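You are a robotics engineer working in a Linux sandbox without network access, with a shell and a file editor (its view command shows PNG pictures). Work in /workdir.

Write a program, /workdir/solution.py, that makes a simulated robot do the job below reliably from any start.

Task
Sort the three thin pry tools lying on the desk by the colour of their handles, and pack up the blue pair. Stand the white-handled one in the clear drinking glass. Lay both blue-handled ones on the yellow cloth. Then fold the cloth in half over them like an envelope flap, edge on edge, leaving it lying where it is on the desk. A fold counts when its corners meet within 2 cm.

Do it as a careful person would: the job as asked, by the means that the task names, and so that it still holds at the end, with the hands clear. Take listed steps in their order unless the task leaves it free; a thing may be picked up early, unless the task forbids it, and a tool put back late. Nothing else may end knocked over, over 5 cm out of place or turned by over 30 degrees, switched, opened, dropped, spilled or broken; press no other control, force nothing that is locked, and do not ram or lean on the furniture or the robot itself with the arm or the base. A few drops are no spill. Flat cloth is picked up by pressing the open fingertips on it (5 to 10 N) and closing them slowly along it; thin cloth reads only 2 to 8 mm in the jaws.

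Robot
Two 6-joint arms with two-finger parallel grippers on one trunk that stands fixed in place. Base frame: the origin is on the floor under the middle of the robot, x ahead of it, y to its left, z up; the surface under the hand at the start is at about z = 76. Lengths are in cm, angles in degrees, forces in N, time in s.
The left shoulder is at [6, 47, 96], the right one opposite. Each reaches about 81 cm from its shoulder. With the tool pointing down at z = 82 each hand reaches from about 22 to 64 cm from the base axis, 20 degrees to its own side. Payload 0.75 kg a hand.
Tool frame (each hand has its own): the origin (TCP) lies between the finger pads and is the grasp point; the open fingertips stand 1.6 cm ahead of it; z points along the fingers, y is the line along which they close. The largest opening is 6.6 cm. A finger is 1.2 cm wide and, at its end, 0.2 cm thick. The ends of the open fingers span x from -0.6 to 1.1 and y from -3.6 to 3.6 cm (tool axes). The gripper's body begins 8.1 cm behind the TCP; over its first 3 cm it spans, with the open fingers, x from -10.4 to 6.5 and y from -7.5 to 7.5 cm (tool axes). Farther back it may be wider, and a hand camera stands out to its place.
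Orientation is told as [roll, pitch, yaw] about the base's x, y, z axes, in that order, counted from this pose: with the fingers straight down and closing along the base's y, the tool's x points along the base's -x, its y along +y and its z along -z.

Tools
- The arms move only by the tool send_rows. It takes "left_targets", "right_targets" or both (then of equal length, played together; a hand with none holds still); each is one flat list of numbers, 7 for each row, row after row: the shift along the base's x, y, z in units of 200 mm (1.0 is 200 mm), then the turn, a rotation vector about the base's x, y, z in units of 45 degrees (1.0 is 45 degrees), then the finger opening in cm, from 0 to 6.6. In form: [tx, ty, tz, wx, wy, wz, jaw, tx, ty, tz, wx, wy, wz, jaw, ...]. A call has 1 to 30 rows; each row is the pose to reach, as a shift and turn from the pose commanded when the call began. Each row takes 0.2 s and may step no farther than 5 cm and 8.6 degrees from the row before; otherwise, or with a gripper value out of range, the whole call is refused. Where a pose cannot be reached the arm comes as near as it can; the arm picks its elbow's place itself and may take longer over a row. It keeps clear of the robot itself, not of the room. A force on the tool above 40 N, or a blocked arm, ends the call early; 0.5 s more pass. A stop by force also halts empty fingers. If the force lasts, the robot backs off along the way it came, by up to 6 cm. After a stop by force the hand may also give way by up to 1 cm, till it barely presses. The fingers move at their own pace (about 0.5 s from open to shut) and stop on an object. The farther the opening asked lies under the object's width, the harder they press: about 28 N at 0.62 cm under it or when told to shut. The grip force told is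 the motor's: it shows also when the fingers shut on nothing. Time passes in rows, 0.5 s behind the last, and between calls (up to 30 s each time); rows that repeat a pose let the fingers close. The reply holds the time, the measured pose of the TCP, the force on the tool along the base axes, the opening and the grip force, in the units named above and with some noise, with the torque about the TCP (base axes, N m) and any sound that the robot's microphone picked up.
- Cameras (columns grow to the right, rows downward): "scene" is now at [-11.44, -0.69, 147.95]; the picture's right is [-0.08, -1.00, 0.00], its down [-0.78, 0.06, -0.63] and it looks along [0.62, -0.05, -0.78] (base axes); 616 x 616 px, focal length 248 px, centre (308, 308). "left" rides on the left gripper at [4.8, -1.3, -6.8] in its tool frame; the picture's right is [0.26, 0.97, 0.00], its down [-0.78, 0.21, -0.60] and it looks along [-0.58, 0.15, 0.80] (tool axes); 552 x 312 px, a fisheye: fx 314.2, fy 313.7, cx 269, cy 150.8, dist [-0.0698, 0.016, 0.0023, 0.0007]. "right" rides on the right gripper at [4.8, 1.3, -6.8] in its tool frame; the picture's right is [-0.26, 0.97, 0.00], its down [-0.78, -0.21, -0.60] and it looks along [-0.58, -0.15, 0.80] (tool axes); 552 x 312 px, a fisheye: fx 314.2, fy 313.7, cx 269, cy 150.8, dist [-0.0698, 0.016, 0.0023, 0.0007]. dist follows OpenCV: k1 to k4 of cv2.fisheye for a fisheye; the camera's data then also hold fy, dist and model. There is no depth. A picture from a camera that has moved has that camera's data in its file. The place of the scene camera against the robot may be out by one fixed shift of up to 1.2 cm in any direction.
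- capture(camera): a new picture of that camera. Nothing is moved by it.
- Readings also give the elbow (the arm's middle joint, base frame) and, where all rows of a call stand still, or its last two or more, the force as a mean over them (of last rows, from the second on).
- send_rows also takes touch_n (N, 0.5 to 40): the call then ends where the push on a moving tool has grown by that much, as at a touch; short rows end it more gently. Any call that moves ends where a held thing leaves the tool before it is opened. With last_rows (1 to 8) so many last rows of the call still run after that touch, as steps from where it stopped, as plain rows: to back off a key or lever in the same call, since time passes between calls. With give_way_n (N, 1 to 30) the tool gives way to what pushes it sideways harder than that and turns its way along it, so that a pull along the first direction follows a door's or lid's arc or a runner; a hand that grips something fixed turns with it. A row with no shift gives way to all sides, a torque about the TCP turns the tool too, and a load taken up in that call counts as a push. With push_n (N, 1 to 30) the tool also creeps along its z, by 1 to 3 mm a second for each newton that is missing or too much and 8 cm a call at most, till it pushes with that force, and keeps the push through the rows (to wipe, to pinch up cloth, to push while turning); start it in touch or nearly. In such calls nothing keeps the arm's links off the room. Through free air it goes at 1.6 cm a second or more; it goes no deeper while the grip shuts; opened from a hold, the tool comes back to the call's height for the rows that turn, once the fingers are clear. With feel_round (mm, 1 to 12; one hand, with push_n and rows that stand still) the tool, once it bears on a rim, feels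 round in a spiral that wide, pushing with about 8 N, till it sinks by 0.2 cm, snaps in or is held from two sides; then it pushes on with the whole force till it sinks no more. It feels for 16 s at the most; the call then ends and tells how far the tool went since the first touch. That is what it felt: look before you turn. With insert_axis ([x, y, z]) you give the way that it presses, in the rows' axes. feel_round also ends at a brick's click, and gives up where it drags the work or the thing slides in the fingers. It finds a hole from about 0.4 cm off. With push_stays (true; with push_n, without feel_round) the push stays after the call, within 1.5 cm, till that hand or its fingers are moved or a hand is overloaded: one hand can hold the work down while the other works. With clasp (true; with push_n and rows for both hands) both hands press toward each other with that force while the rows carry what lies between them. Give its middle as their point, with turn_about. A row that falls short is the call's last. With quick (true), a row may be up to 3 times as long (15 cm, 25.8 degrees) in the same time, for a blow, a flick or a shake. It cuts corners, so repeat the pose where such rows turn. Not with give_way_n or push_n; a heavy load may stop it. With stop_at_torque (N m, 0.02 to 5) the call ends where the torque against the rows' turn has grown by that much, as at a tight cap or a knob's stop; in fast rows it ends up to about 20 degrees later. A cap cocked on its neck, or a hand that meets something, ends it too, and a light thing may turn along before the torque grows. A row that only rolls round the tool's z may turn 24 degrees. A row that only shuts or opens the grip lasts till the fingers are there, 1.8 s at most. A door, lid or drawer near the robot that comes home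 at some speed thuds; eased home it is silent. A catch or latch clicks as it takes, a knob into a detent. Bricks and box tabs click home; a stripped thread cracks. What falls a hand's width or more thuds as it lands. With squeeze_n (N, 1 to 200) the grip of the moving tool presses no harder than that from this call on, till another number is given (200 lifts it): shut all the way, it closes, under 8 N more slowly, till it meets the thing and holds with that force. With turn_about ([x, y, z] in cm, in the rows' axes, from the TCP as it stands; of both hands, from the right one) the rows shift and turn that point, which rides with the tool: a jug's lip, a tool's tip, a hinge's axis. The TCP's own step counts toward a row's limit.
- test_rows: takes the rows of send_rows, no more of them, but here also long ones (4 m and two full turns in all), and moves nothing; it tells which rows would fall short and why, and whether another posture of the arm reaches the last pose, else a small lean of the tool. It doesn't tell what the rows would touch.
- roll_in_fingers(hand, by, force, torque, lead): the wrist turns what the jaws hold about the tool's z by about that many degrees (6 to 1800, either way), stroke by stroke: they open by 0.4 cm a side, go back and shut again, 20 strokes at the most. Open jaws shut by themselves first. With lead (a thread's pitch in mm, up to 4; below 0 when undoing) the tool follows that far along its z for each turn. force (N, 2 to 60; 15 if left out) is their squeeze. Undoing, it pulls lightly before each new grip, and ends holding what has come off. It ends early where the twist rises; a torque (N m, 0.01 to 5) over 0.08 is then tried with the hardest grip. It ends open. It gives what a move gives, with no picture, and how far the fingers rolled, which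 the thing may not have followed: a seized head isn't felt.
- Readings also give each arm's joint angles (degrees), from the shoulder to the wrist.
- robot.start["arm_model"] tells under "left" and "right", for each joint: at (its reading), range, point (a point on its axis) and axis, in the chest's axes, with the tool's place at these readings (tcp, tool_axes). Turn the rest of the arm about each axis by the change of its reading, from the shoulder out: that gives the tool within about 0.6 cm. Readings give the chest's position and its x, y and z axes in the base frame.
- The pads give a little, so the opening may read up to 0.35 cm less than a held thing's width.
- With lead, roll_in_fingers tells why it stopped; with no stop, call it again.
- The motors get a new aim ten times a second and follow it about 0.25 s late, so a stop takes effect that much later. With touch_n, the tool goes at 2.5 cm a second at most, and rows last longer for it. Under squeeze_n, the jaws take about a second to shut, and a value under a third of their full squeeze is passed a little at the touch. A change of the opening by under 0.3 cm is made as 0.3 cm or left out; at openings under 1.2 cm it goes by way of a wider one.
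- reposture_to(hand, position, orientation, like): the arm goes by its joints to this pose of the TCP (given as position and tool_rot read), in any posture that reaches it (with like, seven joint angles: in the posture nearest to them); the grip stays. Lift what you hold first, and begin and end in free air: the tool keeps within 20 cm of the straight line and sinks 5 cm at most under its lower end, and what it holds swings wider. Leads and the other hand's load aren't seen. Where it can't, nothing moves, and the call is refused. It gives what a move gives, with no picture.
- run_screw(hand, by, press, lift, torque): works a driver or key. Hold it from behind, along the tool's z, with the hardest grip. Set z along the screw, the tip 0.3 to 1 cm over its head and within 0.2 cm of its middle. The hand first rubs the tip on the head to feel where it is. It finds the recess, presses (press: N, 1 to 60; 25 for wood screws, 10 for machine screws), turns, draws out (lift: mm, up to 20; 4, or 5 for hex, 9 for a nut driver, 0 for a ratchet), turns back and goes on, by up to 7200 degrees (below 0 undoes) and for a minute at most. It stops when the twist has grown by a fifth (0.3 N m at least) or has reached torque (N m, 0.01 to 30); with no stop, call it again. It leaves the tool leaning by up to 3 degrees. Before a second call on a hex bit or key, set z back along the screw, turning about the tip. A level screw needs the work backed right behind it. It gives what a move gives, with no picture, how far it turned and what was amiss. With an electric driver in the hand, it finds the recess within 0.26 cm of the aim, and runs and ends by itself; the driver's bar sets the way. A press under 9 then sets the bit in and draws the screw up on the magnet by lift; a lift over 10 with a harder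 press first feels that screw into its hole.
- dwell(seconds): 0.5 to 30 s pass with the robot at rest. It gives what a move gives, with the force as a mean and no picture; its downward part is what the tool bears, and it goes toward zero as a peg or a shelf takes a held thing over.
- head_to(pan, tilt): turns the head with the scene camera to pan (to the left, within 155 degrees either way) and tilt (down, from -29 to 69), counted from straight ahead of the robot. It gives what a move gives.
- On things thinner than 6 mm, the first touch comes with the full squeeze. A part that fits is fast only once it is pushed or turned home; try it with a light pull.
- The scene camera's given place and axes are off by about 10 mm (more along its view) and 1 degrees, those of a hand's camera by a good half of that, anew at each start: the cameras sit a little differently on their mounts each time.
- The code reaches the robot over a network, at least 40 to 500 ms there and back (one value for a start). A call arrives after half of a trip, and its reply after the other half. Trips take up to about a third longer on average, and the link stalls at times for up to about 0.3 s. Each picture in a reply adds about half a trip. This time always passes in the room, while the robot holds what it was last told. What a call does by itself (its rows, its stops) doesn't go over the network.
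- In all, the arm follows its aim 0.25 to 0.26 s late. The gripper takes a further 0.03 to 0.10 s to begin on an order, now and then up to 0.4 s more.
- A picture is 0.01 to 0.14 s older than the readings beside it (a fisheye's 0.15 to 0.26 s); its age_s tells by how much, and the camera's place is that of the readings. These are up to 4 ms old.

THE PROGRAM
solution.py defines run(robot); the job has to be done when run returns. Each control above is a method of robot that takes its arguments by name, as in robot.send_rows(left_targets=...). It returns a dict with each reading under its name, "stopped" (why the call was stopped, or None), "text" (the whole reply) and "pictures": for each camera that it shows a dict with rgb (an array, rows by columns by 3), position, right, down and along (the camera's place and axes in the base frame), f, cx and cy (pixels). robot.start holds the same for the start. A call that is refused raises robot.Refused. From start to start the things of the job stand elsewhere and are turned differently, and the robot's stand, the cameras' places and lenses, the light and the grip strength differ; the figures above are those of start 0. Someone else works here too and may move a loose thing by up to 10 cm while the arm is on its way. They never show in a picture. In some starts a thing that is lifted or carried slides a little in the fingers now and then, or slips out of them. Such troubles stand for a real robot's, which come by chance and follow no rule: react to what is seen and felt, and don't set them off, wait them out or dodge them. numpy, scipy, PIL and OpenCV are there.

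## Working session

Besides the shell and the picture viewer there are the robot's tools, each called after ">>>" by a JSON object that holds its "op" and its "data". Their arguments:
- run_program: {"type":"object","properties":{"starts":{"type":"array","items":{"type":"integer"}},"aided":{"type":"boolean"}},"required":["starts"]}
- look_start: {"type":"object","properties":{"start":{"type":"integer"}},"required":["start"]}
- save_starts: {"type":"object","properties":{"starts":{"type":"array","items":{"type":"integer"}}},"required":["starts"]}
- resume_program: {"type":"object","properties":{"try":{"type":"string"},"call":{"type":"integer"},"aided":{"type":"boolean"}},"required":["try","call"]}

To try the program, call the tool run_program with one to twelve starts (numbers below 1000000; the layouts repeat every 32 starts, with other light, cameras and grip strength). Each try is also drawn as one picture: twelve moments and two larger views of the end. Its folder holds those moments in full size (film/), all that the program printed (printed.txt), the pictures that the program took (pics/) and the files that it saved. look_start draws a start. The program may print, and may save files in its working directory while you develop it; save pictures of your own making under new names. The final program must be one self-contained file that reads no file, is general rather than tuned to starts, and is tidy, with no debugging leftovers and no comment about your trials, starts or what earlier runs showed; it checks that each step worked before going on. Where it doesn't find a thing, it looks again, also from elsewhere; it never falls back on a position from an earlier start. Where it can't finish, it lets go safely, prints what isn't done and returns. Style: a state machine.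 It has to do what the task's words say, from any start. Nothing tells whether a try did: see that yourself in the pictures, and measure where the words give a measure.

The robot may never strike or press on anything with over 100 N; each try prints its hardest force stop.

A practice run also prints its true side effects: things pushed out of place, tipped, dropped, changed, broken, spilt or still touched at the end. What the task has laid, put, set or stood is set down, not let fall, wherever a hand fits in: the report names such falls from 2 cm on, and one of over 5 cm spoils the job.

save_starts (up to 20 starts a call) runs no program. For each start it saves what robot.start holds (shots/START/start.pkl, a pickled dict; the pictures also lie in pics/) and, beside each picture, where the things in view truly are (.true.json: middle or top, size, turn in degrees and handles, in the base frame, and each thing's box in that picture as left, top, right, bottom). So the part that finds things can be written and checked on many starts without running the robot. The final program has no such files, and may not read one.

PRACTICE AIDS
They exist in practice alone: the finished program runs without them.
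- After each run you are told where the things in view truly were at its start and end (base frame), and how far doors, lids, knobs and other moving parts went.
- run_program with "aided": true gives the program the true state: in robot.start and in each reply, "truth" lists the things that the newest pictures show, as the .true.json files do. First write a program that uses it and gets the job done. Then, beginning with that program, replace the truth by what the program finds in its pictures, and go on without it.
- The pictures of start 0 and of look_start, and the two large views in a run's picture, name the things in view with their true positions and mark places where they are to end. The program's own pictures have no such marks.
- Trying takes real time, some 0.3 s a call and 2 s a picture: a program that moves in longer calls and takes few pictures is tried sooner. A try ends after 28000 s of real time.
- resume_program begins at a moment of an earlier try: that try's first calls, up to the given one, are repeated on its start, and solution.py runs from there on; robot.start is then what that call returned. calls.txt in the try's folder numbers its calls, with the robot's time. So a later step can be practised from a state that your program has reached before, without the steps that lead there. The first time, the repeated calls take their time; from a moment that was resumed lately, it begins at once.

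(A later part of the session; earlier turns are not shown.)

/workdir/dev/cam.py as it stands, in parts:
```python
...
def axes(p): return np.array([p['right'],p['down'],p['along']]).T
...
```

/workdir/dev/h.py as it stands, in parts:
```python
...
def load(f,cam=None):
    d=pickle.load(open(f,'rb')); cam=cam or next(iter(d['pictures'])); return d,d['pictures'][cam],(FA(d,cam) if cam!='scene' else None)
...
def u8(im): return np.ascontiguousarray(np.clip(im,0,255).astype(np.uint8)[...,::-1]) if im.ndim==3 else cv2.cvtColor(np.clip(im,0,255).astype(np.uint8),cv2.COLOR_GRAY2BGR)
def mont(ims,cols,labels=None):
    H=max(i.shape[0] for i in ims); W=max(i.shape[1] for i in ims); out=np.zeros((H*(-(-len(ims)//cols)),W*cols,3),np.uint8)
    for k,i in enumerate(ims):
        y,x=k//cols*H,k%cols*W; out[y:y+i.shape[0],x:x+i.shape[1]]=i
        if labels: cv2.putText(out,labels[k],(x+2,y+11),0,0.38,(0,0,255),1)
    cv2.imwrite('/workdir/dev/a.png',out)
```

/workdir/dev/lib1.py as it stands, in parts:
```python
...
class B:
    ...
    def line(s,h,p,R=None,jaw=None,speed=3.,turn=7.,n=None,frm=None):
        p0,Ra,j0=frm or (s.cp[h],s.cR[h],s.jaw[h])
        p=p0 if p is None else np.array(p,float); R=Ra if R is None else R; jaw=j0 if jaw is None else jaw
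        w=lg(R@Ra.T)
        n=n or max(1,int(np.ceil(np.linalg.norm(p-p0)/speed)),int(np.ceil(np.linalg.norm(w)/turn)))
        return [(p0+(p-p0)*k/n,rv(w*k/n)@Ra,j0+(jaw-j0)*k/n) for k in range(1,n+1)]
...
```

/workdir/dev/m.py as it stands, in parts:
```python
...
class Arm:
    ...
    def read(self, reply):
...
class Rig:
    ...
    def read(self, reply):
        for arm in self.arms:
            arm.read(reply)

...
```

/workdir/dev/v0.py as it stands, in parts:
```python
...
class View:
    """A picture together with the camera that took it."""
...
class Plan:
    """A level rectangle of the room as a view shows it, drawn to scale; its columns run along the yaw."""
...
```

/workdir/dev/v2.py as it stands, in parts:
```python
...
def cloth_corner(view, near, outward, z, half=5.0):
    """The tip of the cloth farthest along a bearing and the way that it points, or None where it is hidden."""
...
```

```bash
cd /workdir; cat dev/v0.py dev/v1.py dev/v2.py; cat dev/d.py dev/quiet.py dev/lg.sh
```

```text
# ---------------------------------------------------------------- pictures

class View:
    """A picture together with the camera that took it."""

    def __init__(self, picture, shift=0.0):
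        self.rgb = np.asarray(picture["rgb"], np.float32)
        self.origin = np.array(picture["position"], float) + shift
        self.axes = np.array([picture[key] for key in ("right", "down", "along")], float)
        self.focal = np.array([picture["f"], picture.get("fy", picture["f"])])
        self.centre = np.array([picture["cx"], picture["cy"]])
        self.dist = picture.get("dist")

    def pixels(self, points):
        local = (np.asarray(points, float) - self.origin) @ self.axes.T
        if self.dist is None:
            scale = 1.0 / np.maximum(local[..., 2], 1e-3)
        else:
            radius = np.hypot(local[..., 0], local[..., 1]) + 1e-9
            angle = np.minimum(np.arctan2(radius, local[..., 2]), 1.5)
            scale = angle * np.polyval([*self.dist[::-1], 1.0], angle ** 2) / radius
        return local[..., :2] * scale[..., None] * self.focal + self.centre

    def sample(self, points):
        """The colours at a grid of points in the room, and which of the points are in the picture."""
        pixels = self.pixels(points).astype(np.float32)
        inside = np.all((pixels >= 0) & (pixels <= np.array(self.rgb.shape[1::-1]) - 1), axis=-1)
        return cv2.remap(self.rgb, pixels, None, cv2.INTER_LINEAR, borderMode=cv2.BORDER_REPLICATE), inside


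class Plan:
    """A level rectangle of the room as a view shows it, drawn to scale; its columns run along the yaw."""

    def __init__(self, view, centre, half, z, cell, yaw=0.0):
        self.cell = cell
        self.along, self.across = (np.arange(-round(h / cell), round(h / cell) + 1) * cell
                                   for h in np.broadcast_to(half, 2))
        self.xy = (np.asarray(centre[:2]) + self.along[None, :, None] * heading(yaw)
                   + self.across[:, None, None] * heading(yaw + 90.0))
        self.rgb, self.seen = view.sample(np.dstack([self.xy, np.full(self.xy.shape[:2], z)]))

    def cells(self, cm):
        return max(1, int(round(cm / self.cell)))

    def blur(self, image, cm):
        return cv2.GaussianBlur(image, (0, 0), cm / self.cell)


def yellow(rgb):
    red, green, blue = np.moveaxis(rgb, -1, 0)
    return (red > 70) & (green < 1.1 * red) & (green > 0.58 * red) & (blue < 0.58 * green)


def blueness(rgb):
    red, green, blue = np.moveaxis(rgb, -1, 0)
    return np.minimum(blue - red, 3.0 * (blue - 0.85 * green)) / (blue + 25.0)


def dark(rgb):
    return rgb.max(axis=-1) < 75


def camera_shift(view, arm):
    """How far a hand's camera sits from its given place, in the tool frame, judged by the fingertips."""
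    brightness = cv2.GaussianBlur(view.rgb[..., :2].max(axis=-1), (0, 0), 0.8)
    tips, found = [], []
    for side in (-1.0, 1.0):
        tip = arm.tcp + arm.axes @ [0.4, side * (arm.gap / 2 + 0.05), FINGERTIP[2]]
        expected = view.pixels(tip)
        outward = view.pixels(tip + arm.axes @ [0.3, -0.1 * side, 0.3]) - expected
        rows, columns = np.indices(brightness.shape)
        window = np.hypot(columns - expected[0], rows - expected[1]) < 80
        finger, ground = np.percentile(brightness[window], [4, 70])
        parts, _ = ndimage.label(ndimage.binary_opening(brightness < 0.6 * finger + 0.4 * ground))
        shape = np.isin(parts, [p for p in np.unique(parts[-1]) if p]) & window
        if ground < finger + 50 or not shape.any():
            return None
        points = np.argwhere(shape)[:, ::-1]
        apex = points[np.argmax(points @ outward)]
        if not 0.03 < shape[np.hypot(columns - apex[0], rows - apex[1]) < 14].mean() < 0.36:
            return None
        tips.append(tip)
        found.append(apex + outward / length(outward))
    fit = optimize.least_squares(lambda s: (view.pixels(np.array(tips) - arm.axes @ s) - found).ravel(), np.zeros(3))
    return fit.x if np.abs(fit.fun).max() < 4.0 and length(fit.x) < 3.0 else None


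# ---------------------------------------------------------------- finding things

TOOL_LENGTH, HANDLE_LENGTH, TOOL_RADIUS = 13.4, 7.4, 0.35
GLASS_RADIUS, GLASS_HEIGHT, GLASS_FLOOR = 3.85, 9.2, 1.2
CLOTH_THICKNESS = 0.35


class Tool:
    """A pry tool lying flat; its yaw points from the handle to the blade."""

    def __init__(self, colour, middle, yaw, score):
        self.colour, self.middle, self.yaw, self.score = colour, np.asarray(middle, float), yaw, score

    def point(self, from_butt):
        return self.middle + (from_butt - TOOL_LENGTH / 2) * heading(self.yaw)


def thin_lines(rgb, cell):
    """How clearly, from 0 to 1, each cell lies on a thin line that runs along the rows."""
    def cells(cm):
        return int(round(cm / cell))

    def smooth(image, cm):
        return cv2.GaussianBlur(image, (1, 0), 0.01, sigmaY=cm / cell)

    light = cv2.blur(np.log(rgb[..., ::2] + 30.0), (cells(1.2) | 1, 1))
    ridge = cv2.dilate(np.abs(smooth(light, 0.07) - smooth(light, 0.35)), np.ones((cells(0.6) | 1, 1), np.uint8))
    beside = np.roll(ridge, cells(1.5), 0), np.roll(ridge, -cells(1.5), 0)
    level = smooth(light, 0.2)
    step = np.abs(np.roll(level, cells(1.0), 0) - np.roll(level, -cells(1.0), 0))
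    clear = ridge - 1.5 * np.minimum(*beside) - 0.25 * step - 0.003
    return np.clip(np.maximum(clear[..., 0], clear[..., 1]) / 0.015, 0.0, 1.0)


def blue_tools(view, centre, half, desk, cell):
    plan = Plan(view, centre, half, desk + TOOL_RADIUS, cell)
    blue = plan.blur(blueness(plan.rgb), 0.06) * plan.seen
    parts, count = ndimage.label(blue > 0.2, np.ones((3, 3)))
    tools = []
    for label, box in enumerate(ndimage.find_objects(parts), 1):
        inside = parts[box] == label
        if inside.sum() * cell ** 2 < 1.0:
            continue
        points = plan.xy[box][inside & (blue[box] > 0.45 * blue[box][inside].max())]
        middle = points.mean(axis=0)
        spread, axes = np.linalg.eigh(np.cov(points.T))
        width, extent = np.sqrt(12.0 * np.abs(spread))
        if not (4.5 < extent < 9.5 and width < 1.5):
            continue
        strip = Plan(view, middle, (11.0, 2.5), desk + TOOL_RADIUS, 0.1, bearing(axes[:, 1]))
        line = (thin_lines(strip.rgb, strip.cell) * strip.seen)[np.abs(strip.across) < 0.25].max(axis=0)
        blade = {sign: line[np.abs(sign * strip.along - extent / 2 - 3.0) < 2.3].mean() for sign in (-1, 1)}
        sign = max(blade, key=blade.get)
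        joint = middle + sign * axes[:, 1] * extent / 2
        tools.append(Tool("blue", joint - sign * axes[:, 1] * (HANDLE_LENGTH - TOOL_LENGTH / 2),
                          bearing(sign * axes[:, 1]), blade[sign] - blade[-sign]))
    return tools


def white_tool_along(view, middle, yaw, desk):
    """Fits a white-handled tool to a line seen near the given one."""
    best = None
    for turn in np.arange(-6.0, 6.1, 1.0):
        strip = Plan(view, middle, (12.0, 2.5), desk + TOOL_RADIUS, 0.05, yaw + turn)
        known = strip.seen & ~dark(strip.blur(strip.rgb, 0.3))
        light = np.log(strip.rgb[..., 2] + 30.0)
        body = np.abs(strip.along) < TOOL_LENGTH / 2
        bands = light - cv2.blur(light, (1, strip.cells(1.0) | 1))
        sharp = np.abs(cv2.blur(bands * known, (strip.cells(5.0) | 1, 1))) ** 2
        sharp = ndimage.gaussian_filter1d(sharp[:, body].mean(axis=1), 0.2 / strip.cell)
        row = np.argmax(sharp * (np.abs(strip.across) < 0.8))
        if best is None or sharp[row] > best[0]:
            best = sharp[row], strip, known, light, row, yaw + turn
    _, strip, known, light, row, yaw = best
    off = np.abs(strip.across - strip.across[row])
    beside = [np.median(light[np.abs(strip.across - strip.across[row] - side) < 0.2][:, body]) for side in (-0.9, 0.9)]
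    if abs(beside[0] - beside[1]) > 0.25:
        return None
    known = known[off < 0.6].all(axis=0)
    line = thin_lines(strip.rgb, strip.cell)[off < 0.15].max(axis=0)
    bar = light[off < 0.2].mean(axis=0) - light[(off > 0.38) & (off < 0.65)].mean(axis=0)
    bar = np.clip(bar / 0.06, -1.0, 1.0)
    fits = []
    for sign in (-1.0, 1.0):
        for offset in np.arange(-3.0, 3.01, 0.1):
            s = sign * (strip.along - offset) + TOOL_LENGTH / 2
            handle, blade = known & (s > 0) & (s < HANDLE_LENGTH), known & (s > HANDLE_LENGTH) & (s < TOOL_LENGTH)
            beyond = known & (np.abs(s - TOOL_LENGTH / 2 - np.sign(s) * (TOOL_LENGTH / 2 + 1.5)) < 1.2)
            if min(handle.sum(), blade.sum()) * strip.cell > 3.0:
                score = (0.3 * line[handle].mean() + 0.4 * line[blade].mean()
                         + 0.2 * (bar[handle].mean() - bar[blade].mean()) - line[beyond].sum() * strip.cell / 6.0)
                fits.append((score, sign, offset, strip.rgb[off < 0.2][:, handle].reshape(-1, 3)))
    if not fits:
        return None
    score, sign, offset, colours = max(fits, key=lambda fit: fit[0])
    colour = np.percentile(colours, 30, axis=0)
    if colour.min() < max(0.72 * colour.max(), 0.65 * np.percentile(strip.rgb[strip.seen].max(axis=1), 75)):
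        return None
    middle = middle + offset * heading(yaw) + strip.across[row] * heading(yaw + 90.0)
    return Tool("white", middle, wrap(yaw + 90.0 - 90.0 * sign), score)


def white_tools(view, centre, half, desk):
    plan = Plan(view, centre, half, desk + TOOL_RADIUS, 0.1)
    size = len(plan.along)
    usable = plan.seen & ~dark(plan.blur(plan.rgb, 0.3)) & (plan.blur(blueness(plan.rgb), 0.4) < 0.1)
    layers = np.dstack([plan.rgb, usable]).astype(np.float32)
    lines = []
    for yaw in np.arange(0.0, 180.0, 4.0):
        turn = cv2.getRotationMatrix2D((size // 2, size // 2), yaw, 1.0)
        turned = cv2.warpAffine(layers, turn, (size, size), borderMode=cv2.BORDER_CONSTANT)
        line = thin_lines(turned[..., :3], plan.cell) * cv2.erode(turned[..., 3], np.ones((9, 1), np.uint8))
        score = (2.0 * cv2.blur(line, (plan.cells(TOOL_LENGTH), 5))
                 - 1.3 * cv2.blur(line, (plan.cells(1.3 * TOOL_LENGTH), 5)))
        for _ in range(2):
            _, peak, _, (column, row) = cv2.minMaxLoc(score)
            middle = centre + plan.along[column] * heading(yaw) + plan.across[row] * heading(yaw + 90.0)
            lines.append((peak, middle, yaw))
            cv2.circle(score, (column, row), plan.cells(3.0), 0.0, -1)
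    distinct = []
    for peak, middle, yaw in sorted(lines, key=lambda found: -found[0]):
        if peak > 0.35 and len(distinct) < 6 and all(length(middle - other) > 2.0 for other, _ in distinct):
            distinct.append((middle, yaw))
    tools = [white_tool_along(view, middle, yaw, desk) for middle, yaw in distinct]
    return sorted((tool for tool in tools if tool), key=lambda tool: -tool.score)


def find_glass(view, centre, half, desk):
    """The middle of the ring that looks most like the glass's rim, and how much of the ring shows."""
    plan = Plan(view, centre, half + GLASS_RADIUS + 0.5, desk + GLASS_HEIGHT, 0.1)
    light = np.log(plan.rgb[..., 1] + 30.0)
    known = (plan.seen & ~ndimage.binary_dilation(dark(plan.blur(plan.rgb, 0.35)), iterations=4)).astype(np.float32)
    light = plan.blur(light, 0.09)
    xx, yy, xy = (cv2.Sobel(light, cv2.CV_32F, *order, ksize=3) / 4.0 for order in ((2, 0), (0, 2), (1, 1)))
    margin = plan.cells(GLASS_RADIUS + 0.5)
    angles = np.arange(0.0, 360.0, 5.0)
    ridges = []
    for c, s in map(heading, angles[:len(angles) // 2]):
        across = c * c * xx + 2 * c * s * xy + s * s * yy
        along = s * s * xx - 2 * c * s * xy + c * c * yy
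        ridges.append(np.clip((across - 2.0 * np.abs(along)) / 0.012, 0.0, 1.0) * known)
    best = (None, 0.0)
    for radius in GLASS_RADIUS + np.arange(-0.3, 0.31, 0.075):
        votes = weight = 0.0
        for index, angle in enumerate(angles):
            dx, dy = np.round(radius / plan.cell * heading(angle)).astype(int)
            part = np.s_[margin + dy:len(light) - margin + dy, margin + dx:len(light) - margin + dx]
            votes = votes + ridges[index % len(ridges)][part]
            weight = weight + known[part]
        share = votes / np.maximum(weight, 0.7 * len(angles))
        row, column = np.unravel_index(np.argmax(share), share.shape)
        if share[row, column] > best[1]:
            best = (plan.xy[margin + row, margin + column], float(share[row, column]))
    return best


def bar_across_rim(view, glass, toward, desk):
    """How clearly a pale bar reaches out of the glass over its rim, about toward a bearing; 1 is clear."""
    best = 0.0
    for angle in toward + np.arange(-70.0, 71.0, 2.5):
        for turn in np.arange(-30.0, 31.0, 7.5):
            strip = Plan(view, glass + GLASS_RADIUS * heading(angle), (2.6, 1.0), desk + GLASS_HEIGHT, 0.07, angle + turn)
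            light = np.log(strip.rgb[..., 2] + 30.0)
            bands = light - cv2.blur(light, (1, strip.cells(0.7) | 1))
            middle = np.abs(strip.across) < 0.55
            inner, outer = (np.median(bands[middle][:, part], axis=1) for part in (strip.along < -0.4, strip.along > 0.4))
            rim = light[:, np.abs(strip.along) < 0.4].min(axis=1)
            gap = rim[np.abs(strip.across) < 0.2].mean() - max(rim[strip.across > 0.6].mean(), rim[strip.across < -0.6].mean())
            if strip.seen.all():
                best = max(best, min(inner.std() / 0.02, outer.std() / 0.02, gap / 0.3))
    return best


def find_cloth(view, desk):
    """The corners of the largest solid yellow patch on the desk, counterclockwise, or None."""
    plan = Plan(view, (40.0, 0.0), (60.0, 110.0), desk + CLOTH_THICKNESS, 0.25)
    patch = ndimage.binary_fill_holes(yellow(plan.rgb) & plan.seen)
    disc = cv2.getStructuringElement(cv2.MORPH_ELLIPSE, (plan.cells(2.5) | 1,) * 2)
    parts, count = ndimage.label(cv2.morphologyEx(patch.astype(np.uint8), cv2.MORPH_OPEN, disc))
    best = (None, 0.0)
    for label in range(1, count + 1):
        points = plan.xy[parts == label].astype(np.float32)
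        box = cv2.minAreaRect(points)
        area = len(points) * plan.cell ** 2
        solid = area / max(np.prod(box[1]), 1.0)
        if area > 250.0 and solid > 0.75 and max(box[1]) < 45.0 and area * solid ** 4 > best[1]:
            best = (cv2.boxPoints(box).astype(float), area * solid ** 4)
    return best[0]


def cloth_corner(view, near, outward, z, half=5.0):
    """The tip of the cloth farthest along a bearing and the way that it points, or None where it is hidden."""
    plan = Plan(view, near, half, z, 0.05, outward)
    cloth = ndimage.binary_opening(yellow(plan.rgb) & plan.seen, iterations=2)
    parts, count = ndimage.label(cloth)
    inner = np.bincount(parts[:, plan.along < 0.0].ravel(), minlength=count + 1)[1:]
    if not count or inner.max() * plan.cell ** 2 < 2.0:
        return None
    rows, columns = np.nonzero(parts == 1 + np.argmax(inner))
    tip = columns >= columns.max() - 2
    point = plan.xy[rows[tip], columns[tip]].mean(axis=0) + 0.15 * heading(outward)
    around = Plan(view, point, 0.4, z, 0.05, outward)
    behind = Plan(view, point - 1.2 * heading(outward), 0.35, z, 0.05, outward)
    if (columns.max() > len(plan.along) - 4 or not around.seen.all() or finger(around.rgb).mean() > 0.1
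            or yellow(behind.rgb).mean() < 0.7):
        return None
    body = plan.xy[rows, columns]
    return point, bearing(point - body[np.linalg.norm(body - point, axis=1) < 3.0].mean(axis=0))


def finger(rgb):
    return dark(rgb) & (rgb[..., 1] < 1.25 * rgb[..., 0] + 8.0)

import pickle, os, sys
np.set_printoptions(precision=1, suppress=True, linewidth=200)
def ticket():
    for i in range(100):
        try: os.mkdir(f'/workdir/dev/tick/{i}'); return i
        except FileExistsError: pass
class Spy:
    def __init__(s,r): s.r=r; s.start=r.start; s.Refused=r.Refused; s.last=r.start; s.n=0; s.job=None; s.truth=None
    def __getattr__(s,k): return getattr(s.r,k)
    def send_rows(s,**k): s.last=s.r.send_rows(**k); return s.last
    def capture(s,camera):
        r=s.r.capture(camera=camera); f=sys._getframe(1)
        while f.f_code.co_name in('look','see_scene','<genexpr>','<dictcomp>'): f=f.f_back
        s.truth=r.get('truth')
        pickle.dump({**s.last,**r,'cal':{a.side:a.camera_shift for a in s.job.rig.arms}},open(f"cap_{s.n:02d}_{f.f_code.co_name.replace('_','')}_{camera}.pkl",'wb')); s.n+=1
        return r
def report(job,tag):
    job.robot.capture(camera='scene'); T=job.robot.truth
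    if not T: return
    for t in T:
        if 'cloth' in t['name']:
            c=np.array(t['own_corners']); f=job.cloth.ahead; E=np.array([[*heading(f),0],[*heading(f+90),0],[0,0,1]])
            if tag=='pinched': print('z',c[3,2],c[2,2],[a.gap for a in job.grips],end=' ')
            else: print(tag,E@(c[3]-c[0]),E@(c[2]-c[1]),round(length(c[3]-c[0]),1),round(length(c[2]-c[1]),1),'low',c[0,:2],c[1,:2],end=' ')
def hook(name,after):
    old=getattr(Job,name)
    def new(self,*a):
        r=old(self,*a); after(self); return r
    new.__name__=name; setattr(Job,name,new)
hook('pinch_corners',lambda j:report(j,'pinched'))
hook('carry_flap',lambda j:report(j,'LAID'))
PAR=[{}]; ONLY_FOLD=False
def run(robot):
    k=ticket(); p=PAR[k%len(PAR)]; print(k,p)
    for key,v in p.items():
        if key[-1] in '012': FOLD[int(key[-1])][key[:-1]]=v
        else: globals()[key]=v
    spy=Spy(robot); job=Job(spy); spy.job=job
    if ONLY_FOLD: job.find_glass=job.pinch_corners; job.todo=job.todo[2:]
    job.run()

_run=run
def run(robot):
    import sys,traceback
    with open('log.txt','w') as f:
        o=sys.stdout; sys.stdout=f
        try: _run(robot)
        except Exception as e: print('CRASH',repr(e)[:120],[(t.name,t.lineno) for t in traceback.extract_tb(e.__traceback__)][1:])
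        finally: sys.stdout=o
#!/bin/bash
for d in /workdir/runs/$1_*; do echo "$(basename $d | cut -c10-): $(cat $d/log.txt | tr '\n' ' ' | tr -s ' ')"; done | sort -k2 -n
```

```bash
cd /workdir; ls runs | tail -5; ls runs/025_start11 | head -80; bash dev/lg.sh 025 | cut -c1-250
```

```text
024_start6
024_start7
025_start0
025_start11
025_start21
calls.txt
cap_00_seecloth_scene.pkl
cap_01_seecloth_scene.pkl
cap_02_checkcamera_right.pkl
cap_03_alignscenecamera_right.pkl
cap_04_viewsround_right.pkl
cap_05_seeglass_right.pkl
cap_06_seeglass_right.pkl
cap_07_viewsround_right.pkl
cap_08_viewsround_right.pkl
cap_09_pick_right.pkl
cap_10_pick_right.pkl
cap_11_viewsround_right.pkl
cap_12_pick_right.pkl
cap_13_pick_right.pkl
cap_14_pick_right.pkl
cap_15_seeglass_right.pkl
cap_16_seeglass_right.pkl
cap_17_viewsround_right.pkl
cap_18_pick_right.pkl
cap_19_pick_right.pkl
cap_20_pick_right.pkl
cap_21_layblue_right.pkl
cap_22_checkblue_right.pkl
cap_23_viewsround_right.pkl
cap_24_pick_right.pkl
cap_25_pick_right.pkl
cap_26_pick_right.pkl
cap_27_layblue_right.pkl
cap_28_checkblue_right.pkl
cap_29_seecloth_scene.pkl
cap_30_pinch_right.pkl
cap_31_pinch_right.pkl
cap_32_pinch_right.pkl
cap_33_seecloth_scene.pkl
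cap_34_pinch_right.pkl
cap_35_pinch_right.pkl
cap_36_seecloth_scene.pkl
cap_37_pinch_right.pkl
cap_38_pinch_right.pkl
cap_39_pinch_right.pkl
cap_40_seecloth_scene.pkl
cap_41_pinch_right.pkl
cap_42_pinch_right.pkl
cap_43_seecloth_scene.pkl
cap_44_pinch_right.pkl
cap_45_pinch_right.pkl
cap_46_seecloth_scene.pkl
cap_47_pinch_right.pkl
cap_48_pinch_right.pkl
film
film.png
log.txt
pics
printed.txt
solution.py
11: 0 {} pick_white: the white tool is not where it was pinch_corners: stopped in row 1 (right hand): the force on the tool passed its limit at 44 N (the readings are from after the stop); the commanded pose is now the measured one pinch_corners: sto
21: 1 {} pick_blue: the blue tool is not where it was z 77.0 76.8 [0.41, 0.7] LAID [ 1.5 -0.4 0.7] [1. 0.1 0.5] 1.7 1.1 low [24.6 9.9] [ 24.3 -22.5] Done. 
0: 2 {} pick_blue: the blue tool is not where it was pinch_corners: stopped in row 1 (right hand): the force on the tool passed its limit at 40 N (the readings are from after the stop); the commanded pose is now the measured one z 77.2 76.7 [0.26, 0.
```

```bash
cd /workdir; cat runs/025_start11/calls.txt | cut -c1-220 | awk 'NR>=1' | grep -n -i "stop" | head -20; head -5 runs/025_start11/calls.txt | cut -c1-400; cat runs/025_start11/log.txt | cut -c1-140; grep -n -i "stop" runs/025_start0/calls.txt | cut -c1-300
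```

```text
1 3.5 s send_rows
2 3.6 s capture
3 5.0 s head_to
4 5.1 s capture
5 6.1 s send_rows
0 {}
pick_white: the white tool is not where it was
pinch_corners: stopped in row 1 (right hand): the force on the tool passed its limit at 44 N (the readings are from after the stop); the com
pinch_corners: stopped in row 1 (right hand): the force on the tool passed its limit at 49 N (the readings are from after the stop); the com
pinch_corners: stopped in row 1 (right hand): the force on the tool passed its limit at 44 N (the readings are from after the stop); the com
pinch_corners: stopped in row 1 (right hand): the force on the tool passed its limit at 48 N (the readings are from after the stop); the com
pinch_corners: stopped in row 1 (right hand): the force on the tool passed its limit at 40 N (the readings are from after the stop); the com
pinch_corners: stopped in row 1 (right hand): the force on the tool passed its limit at 50 N (the readings are from after the stop); the com
Not done: fold the cloth
```

```bash
cd /workdir; cat dev/h.py dev/caps.py; python3 - <<'E'
import pickle,glob
for f in sorted(glob.glob('runs/025_start11/cap_[34]*pinch*.pkl')):
    d=pickle.load(open(f,'rb'))
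    print(f[17:], d['time_s'], d['right_position'], d['right_tool_rot'], d['right_ft_force'], d['right_joint angles'], d['right_elbow'])
print(d.keys())
E
```

```text
"harness: loads m.py + v*.py and captures"
import pickle,glob,os,sys,json,time
exec(''.join(open(f'/workdir/dev/{n}.py').read() for n in ('m','v0','v1','v2') if os.path.exists(f'/workdir/dev/{n}.py')))
np.set_printoptions(precision=2, suppress=True, linewidth=200)
class FA:
    def __init__(s,d,side):
        s.side=side; s.aim=pose((0,0),0,0); Arm.read(s,d)
def load(f,cam=None):
    d=pickle.load(open(f,'rb')); cam=cam or next(iter(d['pictures'])); return d,d['pictures'][cam],(FA(d,cam) if cam!='scene' else None)
def name(f): return f.split('/')[-2].replace('_start',':')+':'+os.path.basename(f)[4:-4]
_cal={}
def cal(run,side):
    if (run,side) not in _cal:
        S=[]
        for f in sorted(glob.glob(f'{run}/cap_*_{side}.pkl')):
            d,p,a=load(f)
            if a.gap>6:
                s=camera_shift(View(p),a)
                if s is not None: S.append(s)
        _cal[run,side]=np.median(S,0) if S else np.zeros(3)
    return _cal[run,side]
def view(f):
    d,p,a=load(f)
    return d,(View(p,a.axes@cal(os.path.dirname(f),a.side)) if a else View(p)),a
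def u8(im): return np.ascontiguousarray(np.clip(im,0,255).astype(np.uint8)[...,::-1]) if im.ndim==3 else cv2.cvtColor(np.clip(im,0,255).astype(np.uint8),cv2.COLOR_GRAY2BGR)
def mont(ims,cols,labels=None):
    H=max(i.shape[0] for i in ims); W=max(i.shape[1] for i in ims); out=np.zeros((H*(-(-len(ims)//cols)),W*cols,3),np.uint8)
    for k,i in enumerate(ims):
        y,x=k//cols*H,k%cols*W; out[y:y+i.shape[0],x:x+i.shape[1]]=i
        if labels: cv2.putText(out,labels[k],(x+2,y+11),0,0.38,(0,0,255),1)
    cv2.imwrite('/workdir/dev/a.png',out)
"montage of pickled captures: caps.py COLS SCALE files (scene pictures are cropped round the cloth)"
import sys,cv2,pickle,numpy as np,os
sys.path.insert(0,'/workdir/dev'); from cam import *
cols=int(sys.argv[1]); sc=float(sys.argv[2]); ims=[]; W,H=int(552*sc),int(312*sc)
for f in sys.argv[3:]:
    d=pickle.load(open(f,'rb')); cam,p=next(iter(d['pictures'].items())); im=np.ascontiguousarray(p['rgb'][...,::-1]); st=int(f.split('start')[1].split('/')[0])%32
    if cam=='scene':
        c=proj(p,[[42,-55,78]] if st in(11,18) else [[35,-2,78]])[0]; s=p['f']/248*(75 if st in(11,18) else 90)
        M=np.array([[W/(2*s),0,W/2-c[0]*W/(2*s)],[0,W/(2*s),H/2-c[1]*W/(2*s)]]); im=cv2.warpAffine(im,M,(W,H),flags=cv2.INTER_CUBIC)
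    else: im=cv2.resize(im,(W,H),interpolation=cv2.INTER_AREA)
    cv2.putText(im,f.split('start')[1].split('/')[0]+':'+os.path.basename(f)[4:-4],(3,14),0,0.5,(0,0,255),1); ims.append(im)
while len(ims)%cols: ims.append(np.zeros_like(ims[0]))
cv2.imwrite('/workdir/dev/a.png',np.vstack([np.hstack(ims[i:i+cols]) for i in range(0,len(ims),cols)]))
cap_30_pinch_right.pkl 245.3 [42.01, -82.97, 89.2] [0.1, 7.7, -46.2] [4.4, -3.7, 5.0] [-45.1, 40.9, 0.0, 60.3, 0.3, 86.5, 1.1] [23.0, -64.11, 114.77]
cap_31_pinch_right.pkl 251.7 [43.82, -83.42, 80.95] [0.9, 0.2, -3.3] [-13.7, 12.7, 4.1] [-44.1, 44.8, 0.0, 69.1, 0.6, 66.9, -41.1] [24.2, -64.71, 113.1]
cap_32_pinch_right.pkl 257.8 [44.6, -83.67, 80.12] [-3.4, -2.8, -4.9] [0.6, -17.5, 35.2] [-43.1, 43.6, 0.0, 73.4, -1.2, 58.8, -37.6] [24.2, -64.11, 113.6]
cap_34_pinch_right.pkl 273.2 [42.99, -83.36, 90.18] [-0.8, 7.0, -46.0] [1.9, -3.4, 6.0] [-44.3, 42.3, 0.0, 55.8, -0.6, 89.0, 1.7] [23.6, -64.19, 114.19]
cap_35_pinch_right.pkl 279.7 [43.75, -83.57, 81.01] [-0.6, -0.9, -3.0] [3.0, -2.0, 5.7] [-44.2, 43.5, 0.0, 71.4, 0.1, 64.0, -41.3] [23.9, -64.41, 113.61]
cap_37_pinch_right.pkl 298.2 [44.58, -83.77, 90.05] [-0.8, 7.3, -44.4] [3.3, -2.9, 4.2] [-43.4, 46.8, 0.0, 47.6, -0.7, 93.0, 0.9] [24.9, -64.81, 112.21]
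cap_38_pinch_right.pkl 304.7 [43.68, -83.86, 81.04] [0.3, 0.0, 0.2] [9.3, -9.2, -0.2] [-44.4, 44.7, 0.0, 69.1, 0.2, 66.4, -44.7] [24.11, -64.71, 113.11]
cap_39_pinch_right.pkl 311.5 [44.65, -83.27, 80.09] [-3.2, -3.5, -0.2] [4.9, -6.4, 36.7] [-43.2, 42.9, 0.0, 74.7, 0.0, 57.7, -43.0] [24.08, -64.0, 113.92]
cap_41_pinch_right.pkl 327.7 [42.94, -83.52, 90.1] [-0.9, 7.5, -46.0] [0.8, -1.4, 5.8] [-44.4, 43.1, 0.0, 54.5, -0.7, 90.0, 1.5] [23.71, -64.41, 113.89]
cap_42_pinch_right.pkl 334.4 [43.67, -83.5, 80.95] [-0.6, -0.6, -3.0] [3.9, -2.8, 3.8] [-44.1, 43.6, 0.0, 71.4, -0.1, 64.2, -41.1] [24.01, -64.4, 113.6]
cap_44_pinch_right.pkl 353.0 [43.18, -83.35, 90.11] [-0.9, 7.1, -45.5] [2.4, -3.4, 5.8] [-44.1, 42.8, 0.0, 54.9, -0.7, 89.5, 1.4] [23.8, -64.19, 113.99]
cap_45_pinch_right.pkl 359.5 [43.72, -83.63, 80.93] [-0.6, -0.8, -2.0] [1.0, -1.0, 5.2] [-44.2, 43.7, 0.0, 71.3, 0.1, 64.0, -42.3] [23.9, -64.4, 113.61]
cap_47_pinch_right.pkl 375.7 [42.77, -83.69, 90.23] [-1.1, 7.1, -46.0] [2.9, -2.1, 5.1] [-44.6, 42.7, 0.0, 55.0, -0.9, 89.6, 1.4] [23.59, -64.3, 113.99]
cap_48_pinch_right.pkl 382.7 [43.7, -83.52, 81.13] [-0.9, -1.0, -3.1] [2.0, -2.3, 5.7] [-44.1, 43.2, 0.0, 71.9, 0.0, 63.6, -41.1] [23.89, -64.29, 113.8]
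dict_keys(['stopped', 'text', 'time_s', 'left_position', 'left_tool_rot', 'left_ft_force', 'left_mean force', 'left_wrist_torque', 'left_finger_gap', 'left_finger_force', 'left_joint angles', 'left_elbow', 'right_position', 'right_tool_rot', 'right_ft_force', 'right_mean force', 'right_wrist_torque', 'right_finger_gap', 'right_finger_force', 'right_joint angles', 'right_elbow', "right joints allow a turn about the tool's z of", 'chest position', 'chest axes', 'head pan, tilt', 'stops so far', 'truth', 'pictures', 'taken', 'cal'])
```

```bash
cd /workdir; python3 dev/caps.py 2 1.0 runs/025_start11/cap_{29,30,31,32,38,39}_*.pkl; python3 - <<'E'
import pickle,glob
d=pickle.load(open('/workdir/runs/025_start11/cap_29_seecloth_scene.pkl','rb'))
for t in d['truth']: print({k:v for k,v in t.items() if k not in('box',)})
E
```

```text
{'name': 'pry tool', 'centre': [65.9, -51.1, 82.6], 'size': [0.7, 0.7, 13.5], 'yaw': 88.0, 'tilt': 39, 'foot_top_z': [77.0, 88.1]}
{'name': 'beaker', 'top': [64.8, -51.4, 77.2], 'size': [4.9, 4.9], 'yaw': 140.0}
{'name': 'pry tool', 'centre': [39.7, -58.0, 76.8], 'size': [0.7, 0.7, 13.5], 'yaw': -58.0, 'tilt': 90, 'foot_top_z': [76.3, 77.3]}
{'name': 'microfibre cloth', 'centre': [44.5, -61.9, 76.3], 'corners': [[44.1, -84.4, 76.5], [67.0, -61.7, 76.7], [44.7, -38.3, 76.3], [21.8, -61.1, 76.4]], 'top_z': 76.8, 'own_corners': [[44.7, -38.3, 76.3], [21.8, -61.1, 76.4], [44.1, -84.4, 76.5], [67.0, -61.7, 76.7]], 'lies_open': 1.0}
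{'name': 'pry tool', 'centre': [37.8, -55.7, 76.8], 'size': [0.7, 0.7, 13.5], 'yaw': -58.0, 'tilt': 90, 'foot_top_z': [76.3, 77.3]}
{'name': 'right desk area', 'top': [44.5, -61.8, 76.0], 'size': [35.0, 34.2], 'yaw': -135.0}
```

View /workdir/dev/a.png

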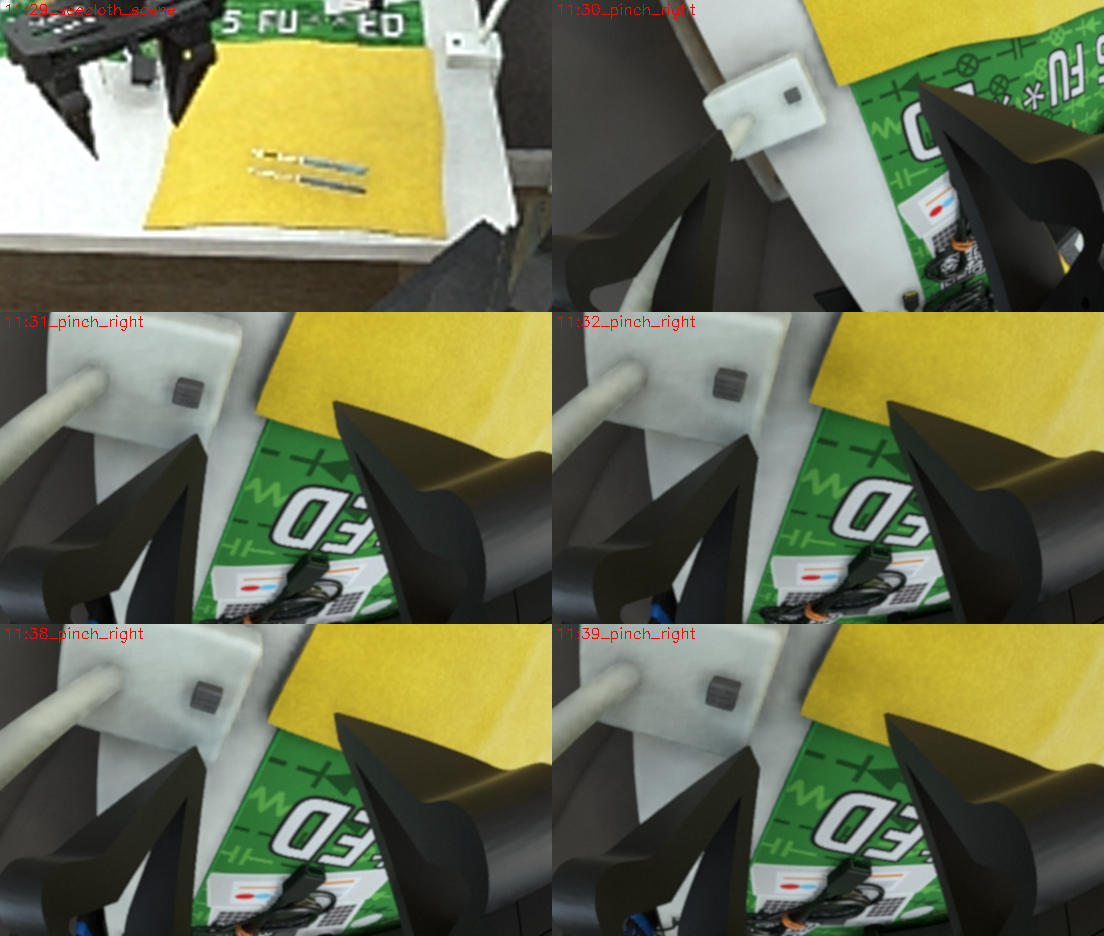

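```bash
cd /workdir; cat > dev/t9.py <<'E'
exec(open('/workdir/dev/h.py').read())
ims=[];L=[]
for f,ah in (('runs/025_start11/cap_30_pinch_right.pkl',-45),('runs/025_start11/cap_31_pinch_right.pkl',-45)):
    d,p,a=load(f); v=View(p,a.axes@d['cal']['right'])
    c,_=cloth_corner(v,np.array([44.1,-84.4]),ah-45,76.4,5)
    print(c)
    for z in (76.2,78.5):
        P=Plan(v,c,6,z,0.025,ah); im=u8(P.rgb)
        for k in range(0,481,40):
            cv2.line(im,(k,0),(k,480),(255,0,0) if k==240 else (200,120,120),1); cv2.line(im,(0,k),(480,k),(255,0,0) if k==240 else (200,120,120),1)
        ims.append(im);L.append(f'z{z}')
mont(ims,2,L)
E
python3 dev/t9.py; grep -h -o '"name": "[^"]*"' shots/0/pics/*.true.json | sort | uniq -c; python3 - <<'E'
import json,glob
for f in glob.glob('/workdir/shots/0/pics/*scene.true.json'):
    for t in json.load(open(f)):
        if 'lamp' in str(t).lower() or 'switch' in str(t).lower(): print(t)
E
```

```text
[ 43.83 -84.54]
[ 44.56 -84.23]
      3 "name": "a button"
      3 "name": "arcade control panel"
      3 "name": "b button"
      3 "name": "beaker"
      3 "name": "coin button"
      3 "name": "joystick"
      3 "name": "microfibre cloth"
      9 "name": "pry tool"
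      3 "name": "right desk area"
      3 "name": "rinsing glass"
      3 "name": "screen link lead"
      3 "name": "select button"
      3 "name": "start button"
      3 "name": "task lamp switch"
```

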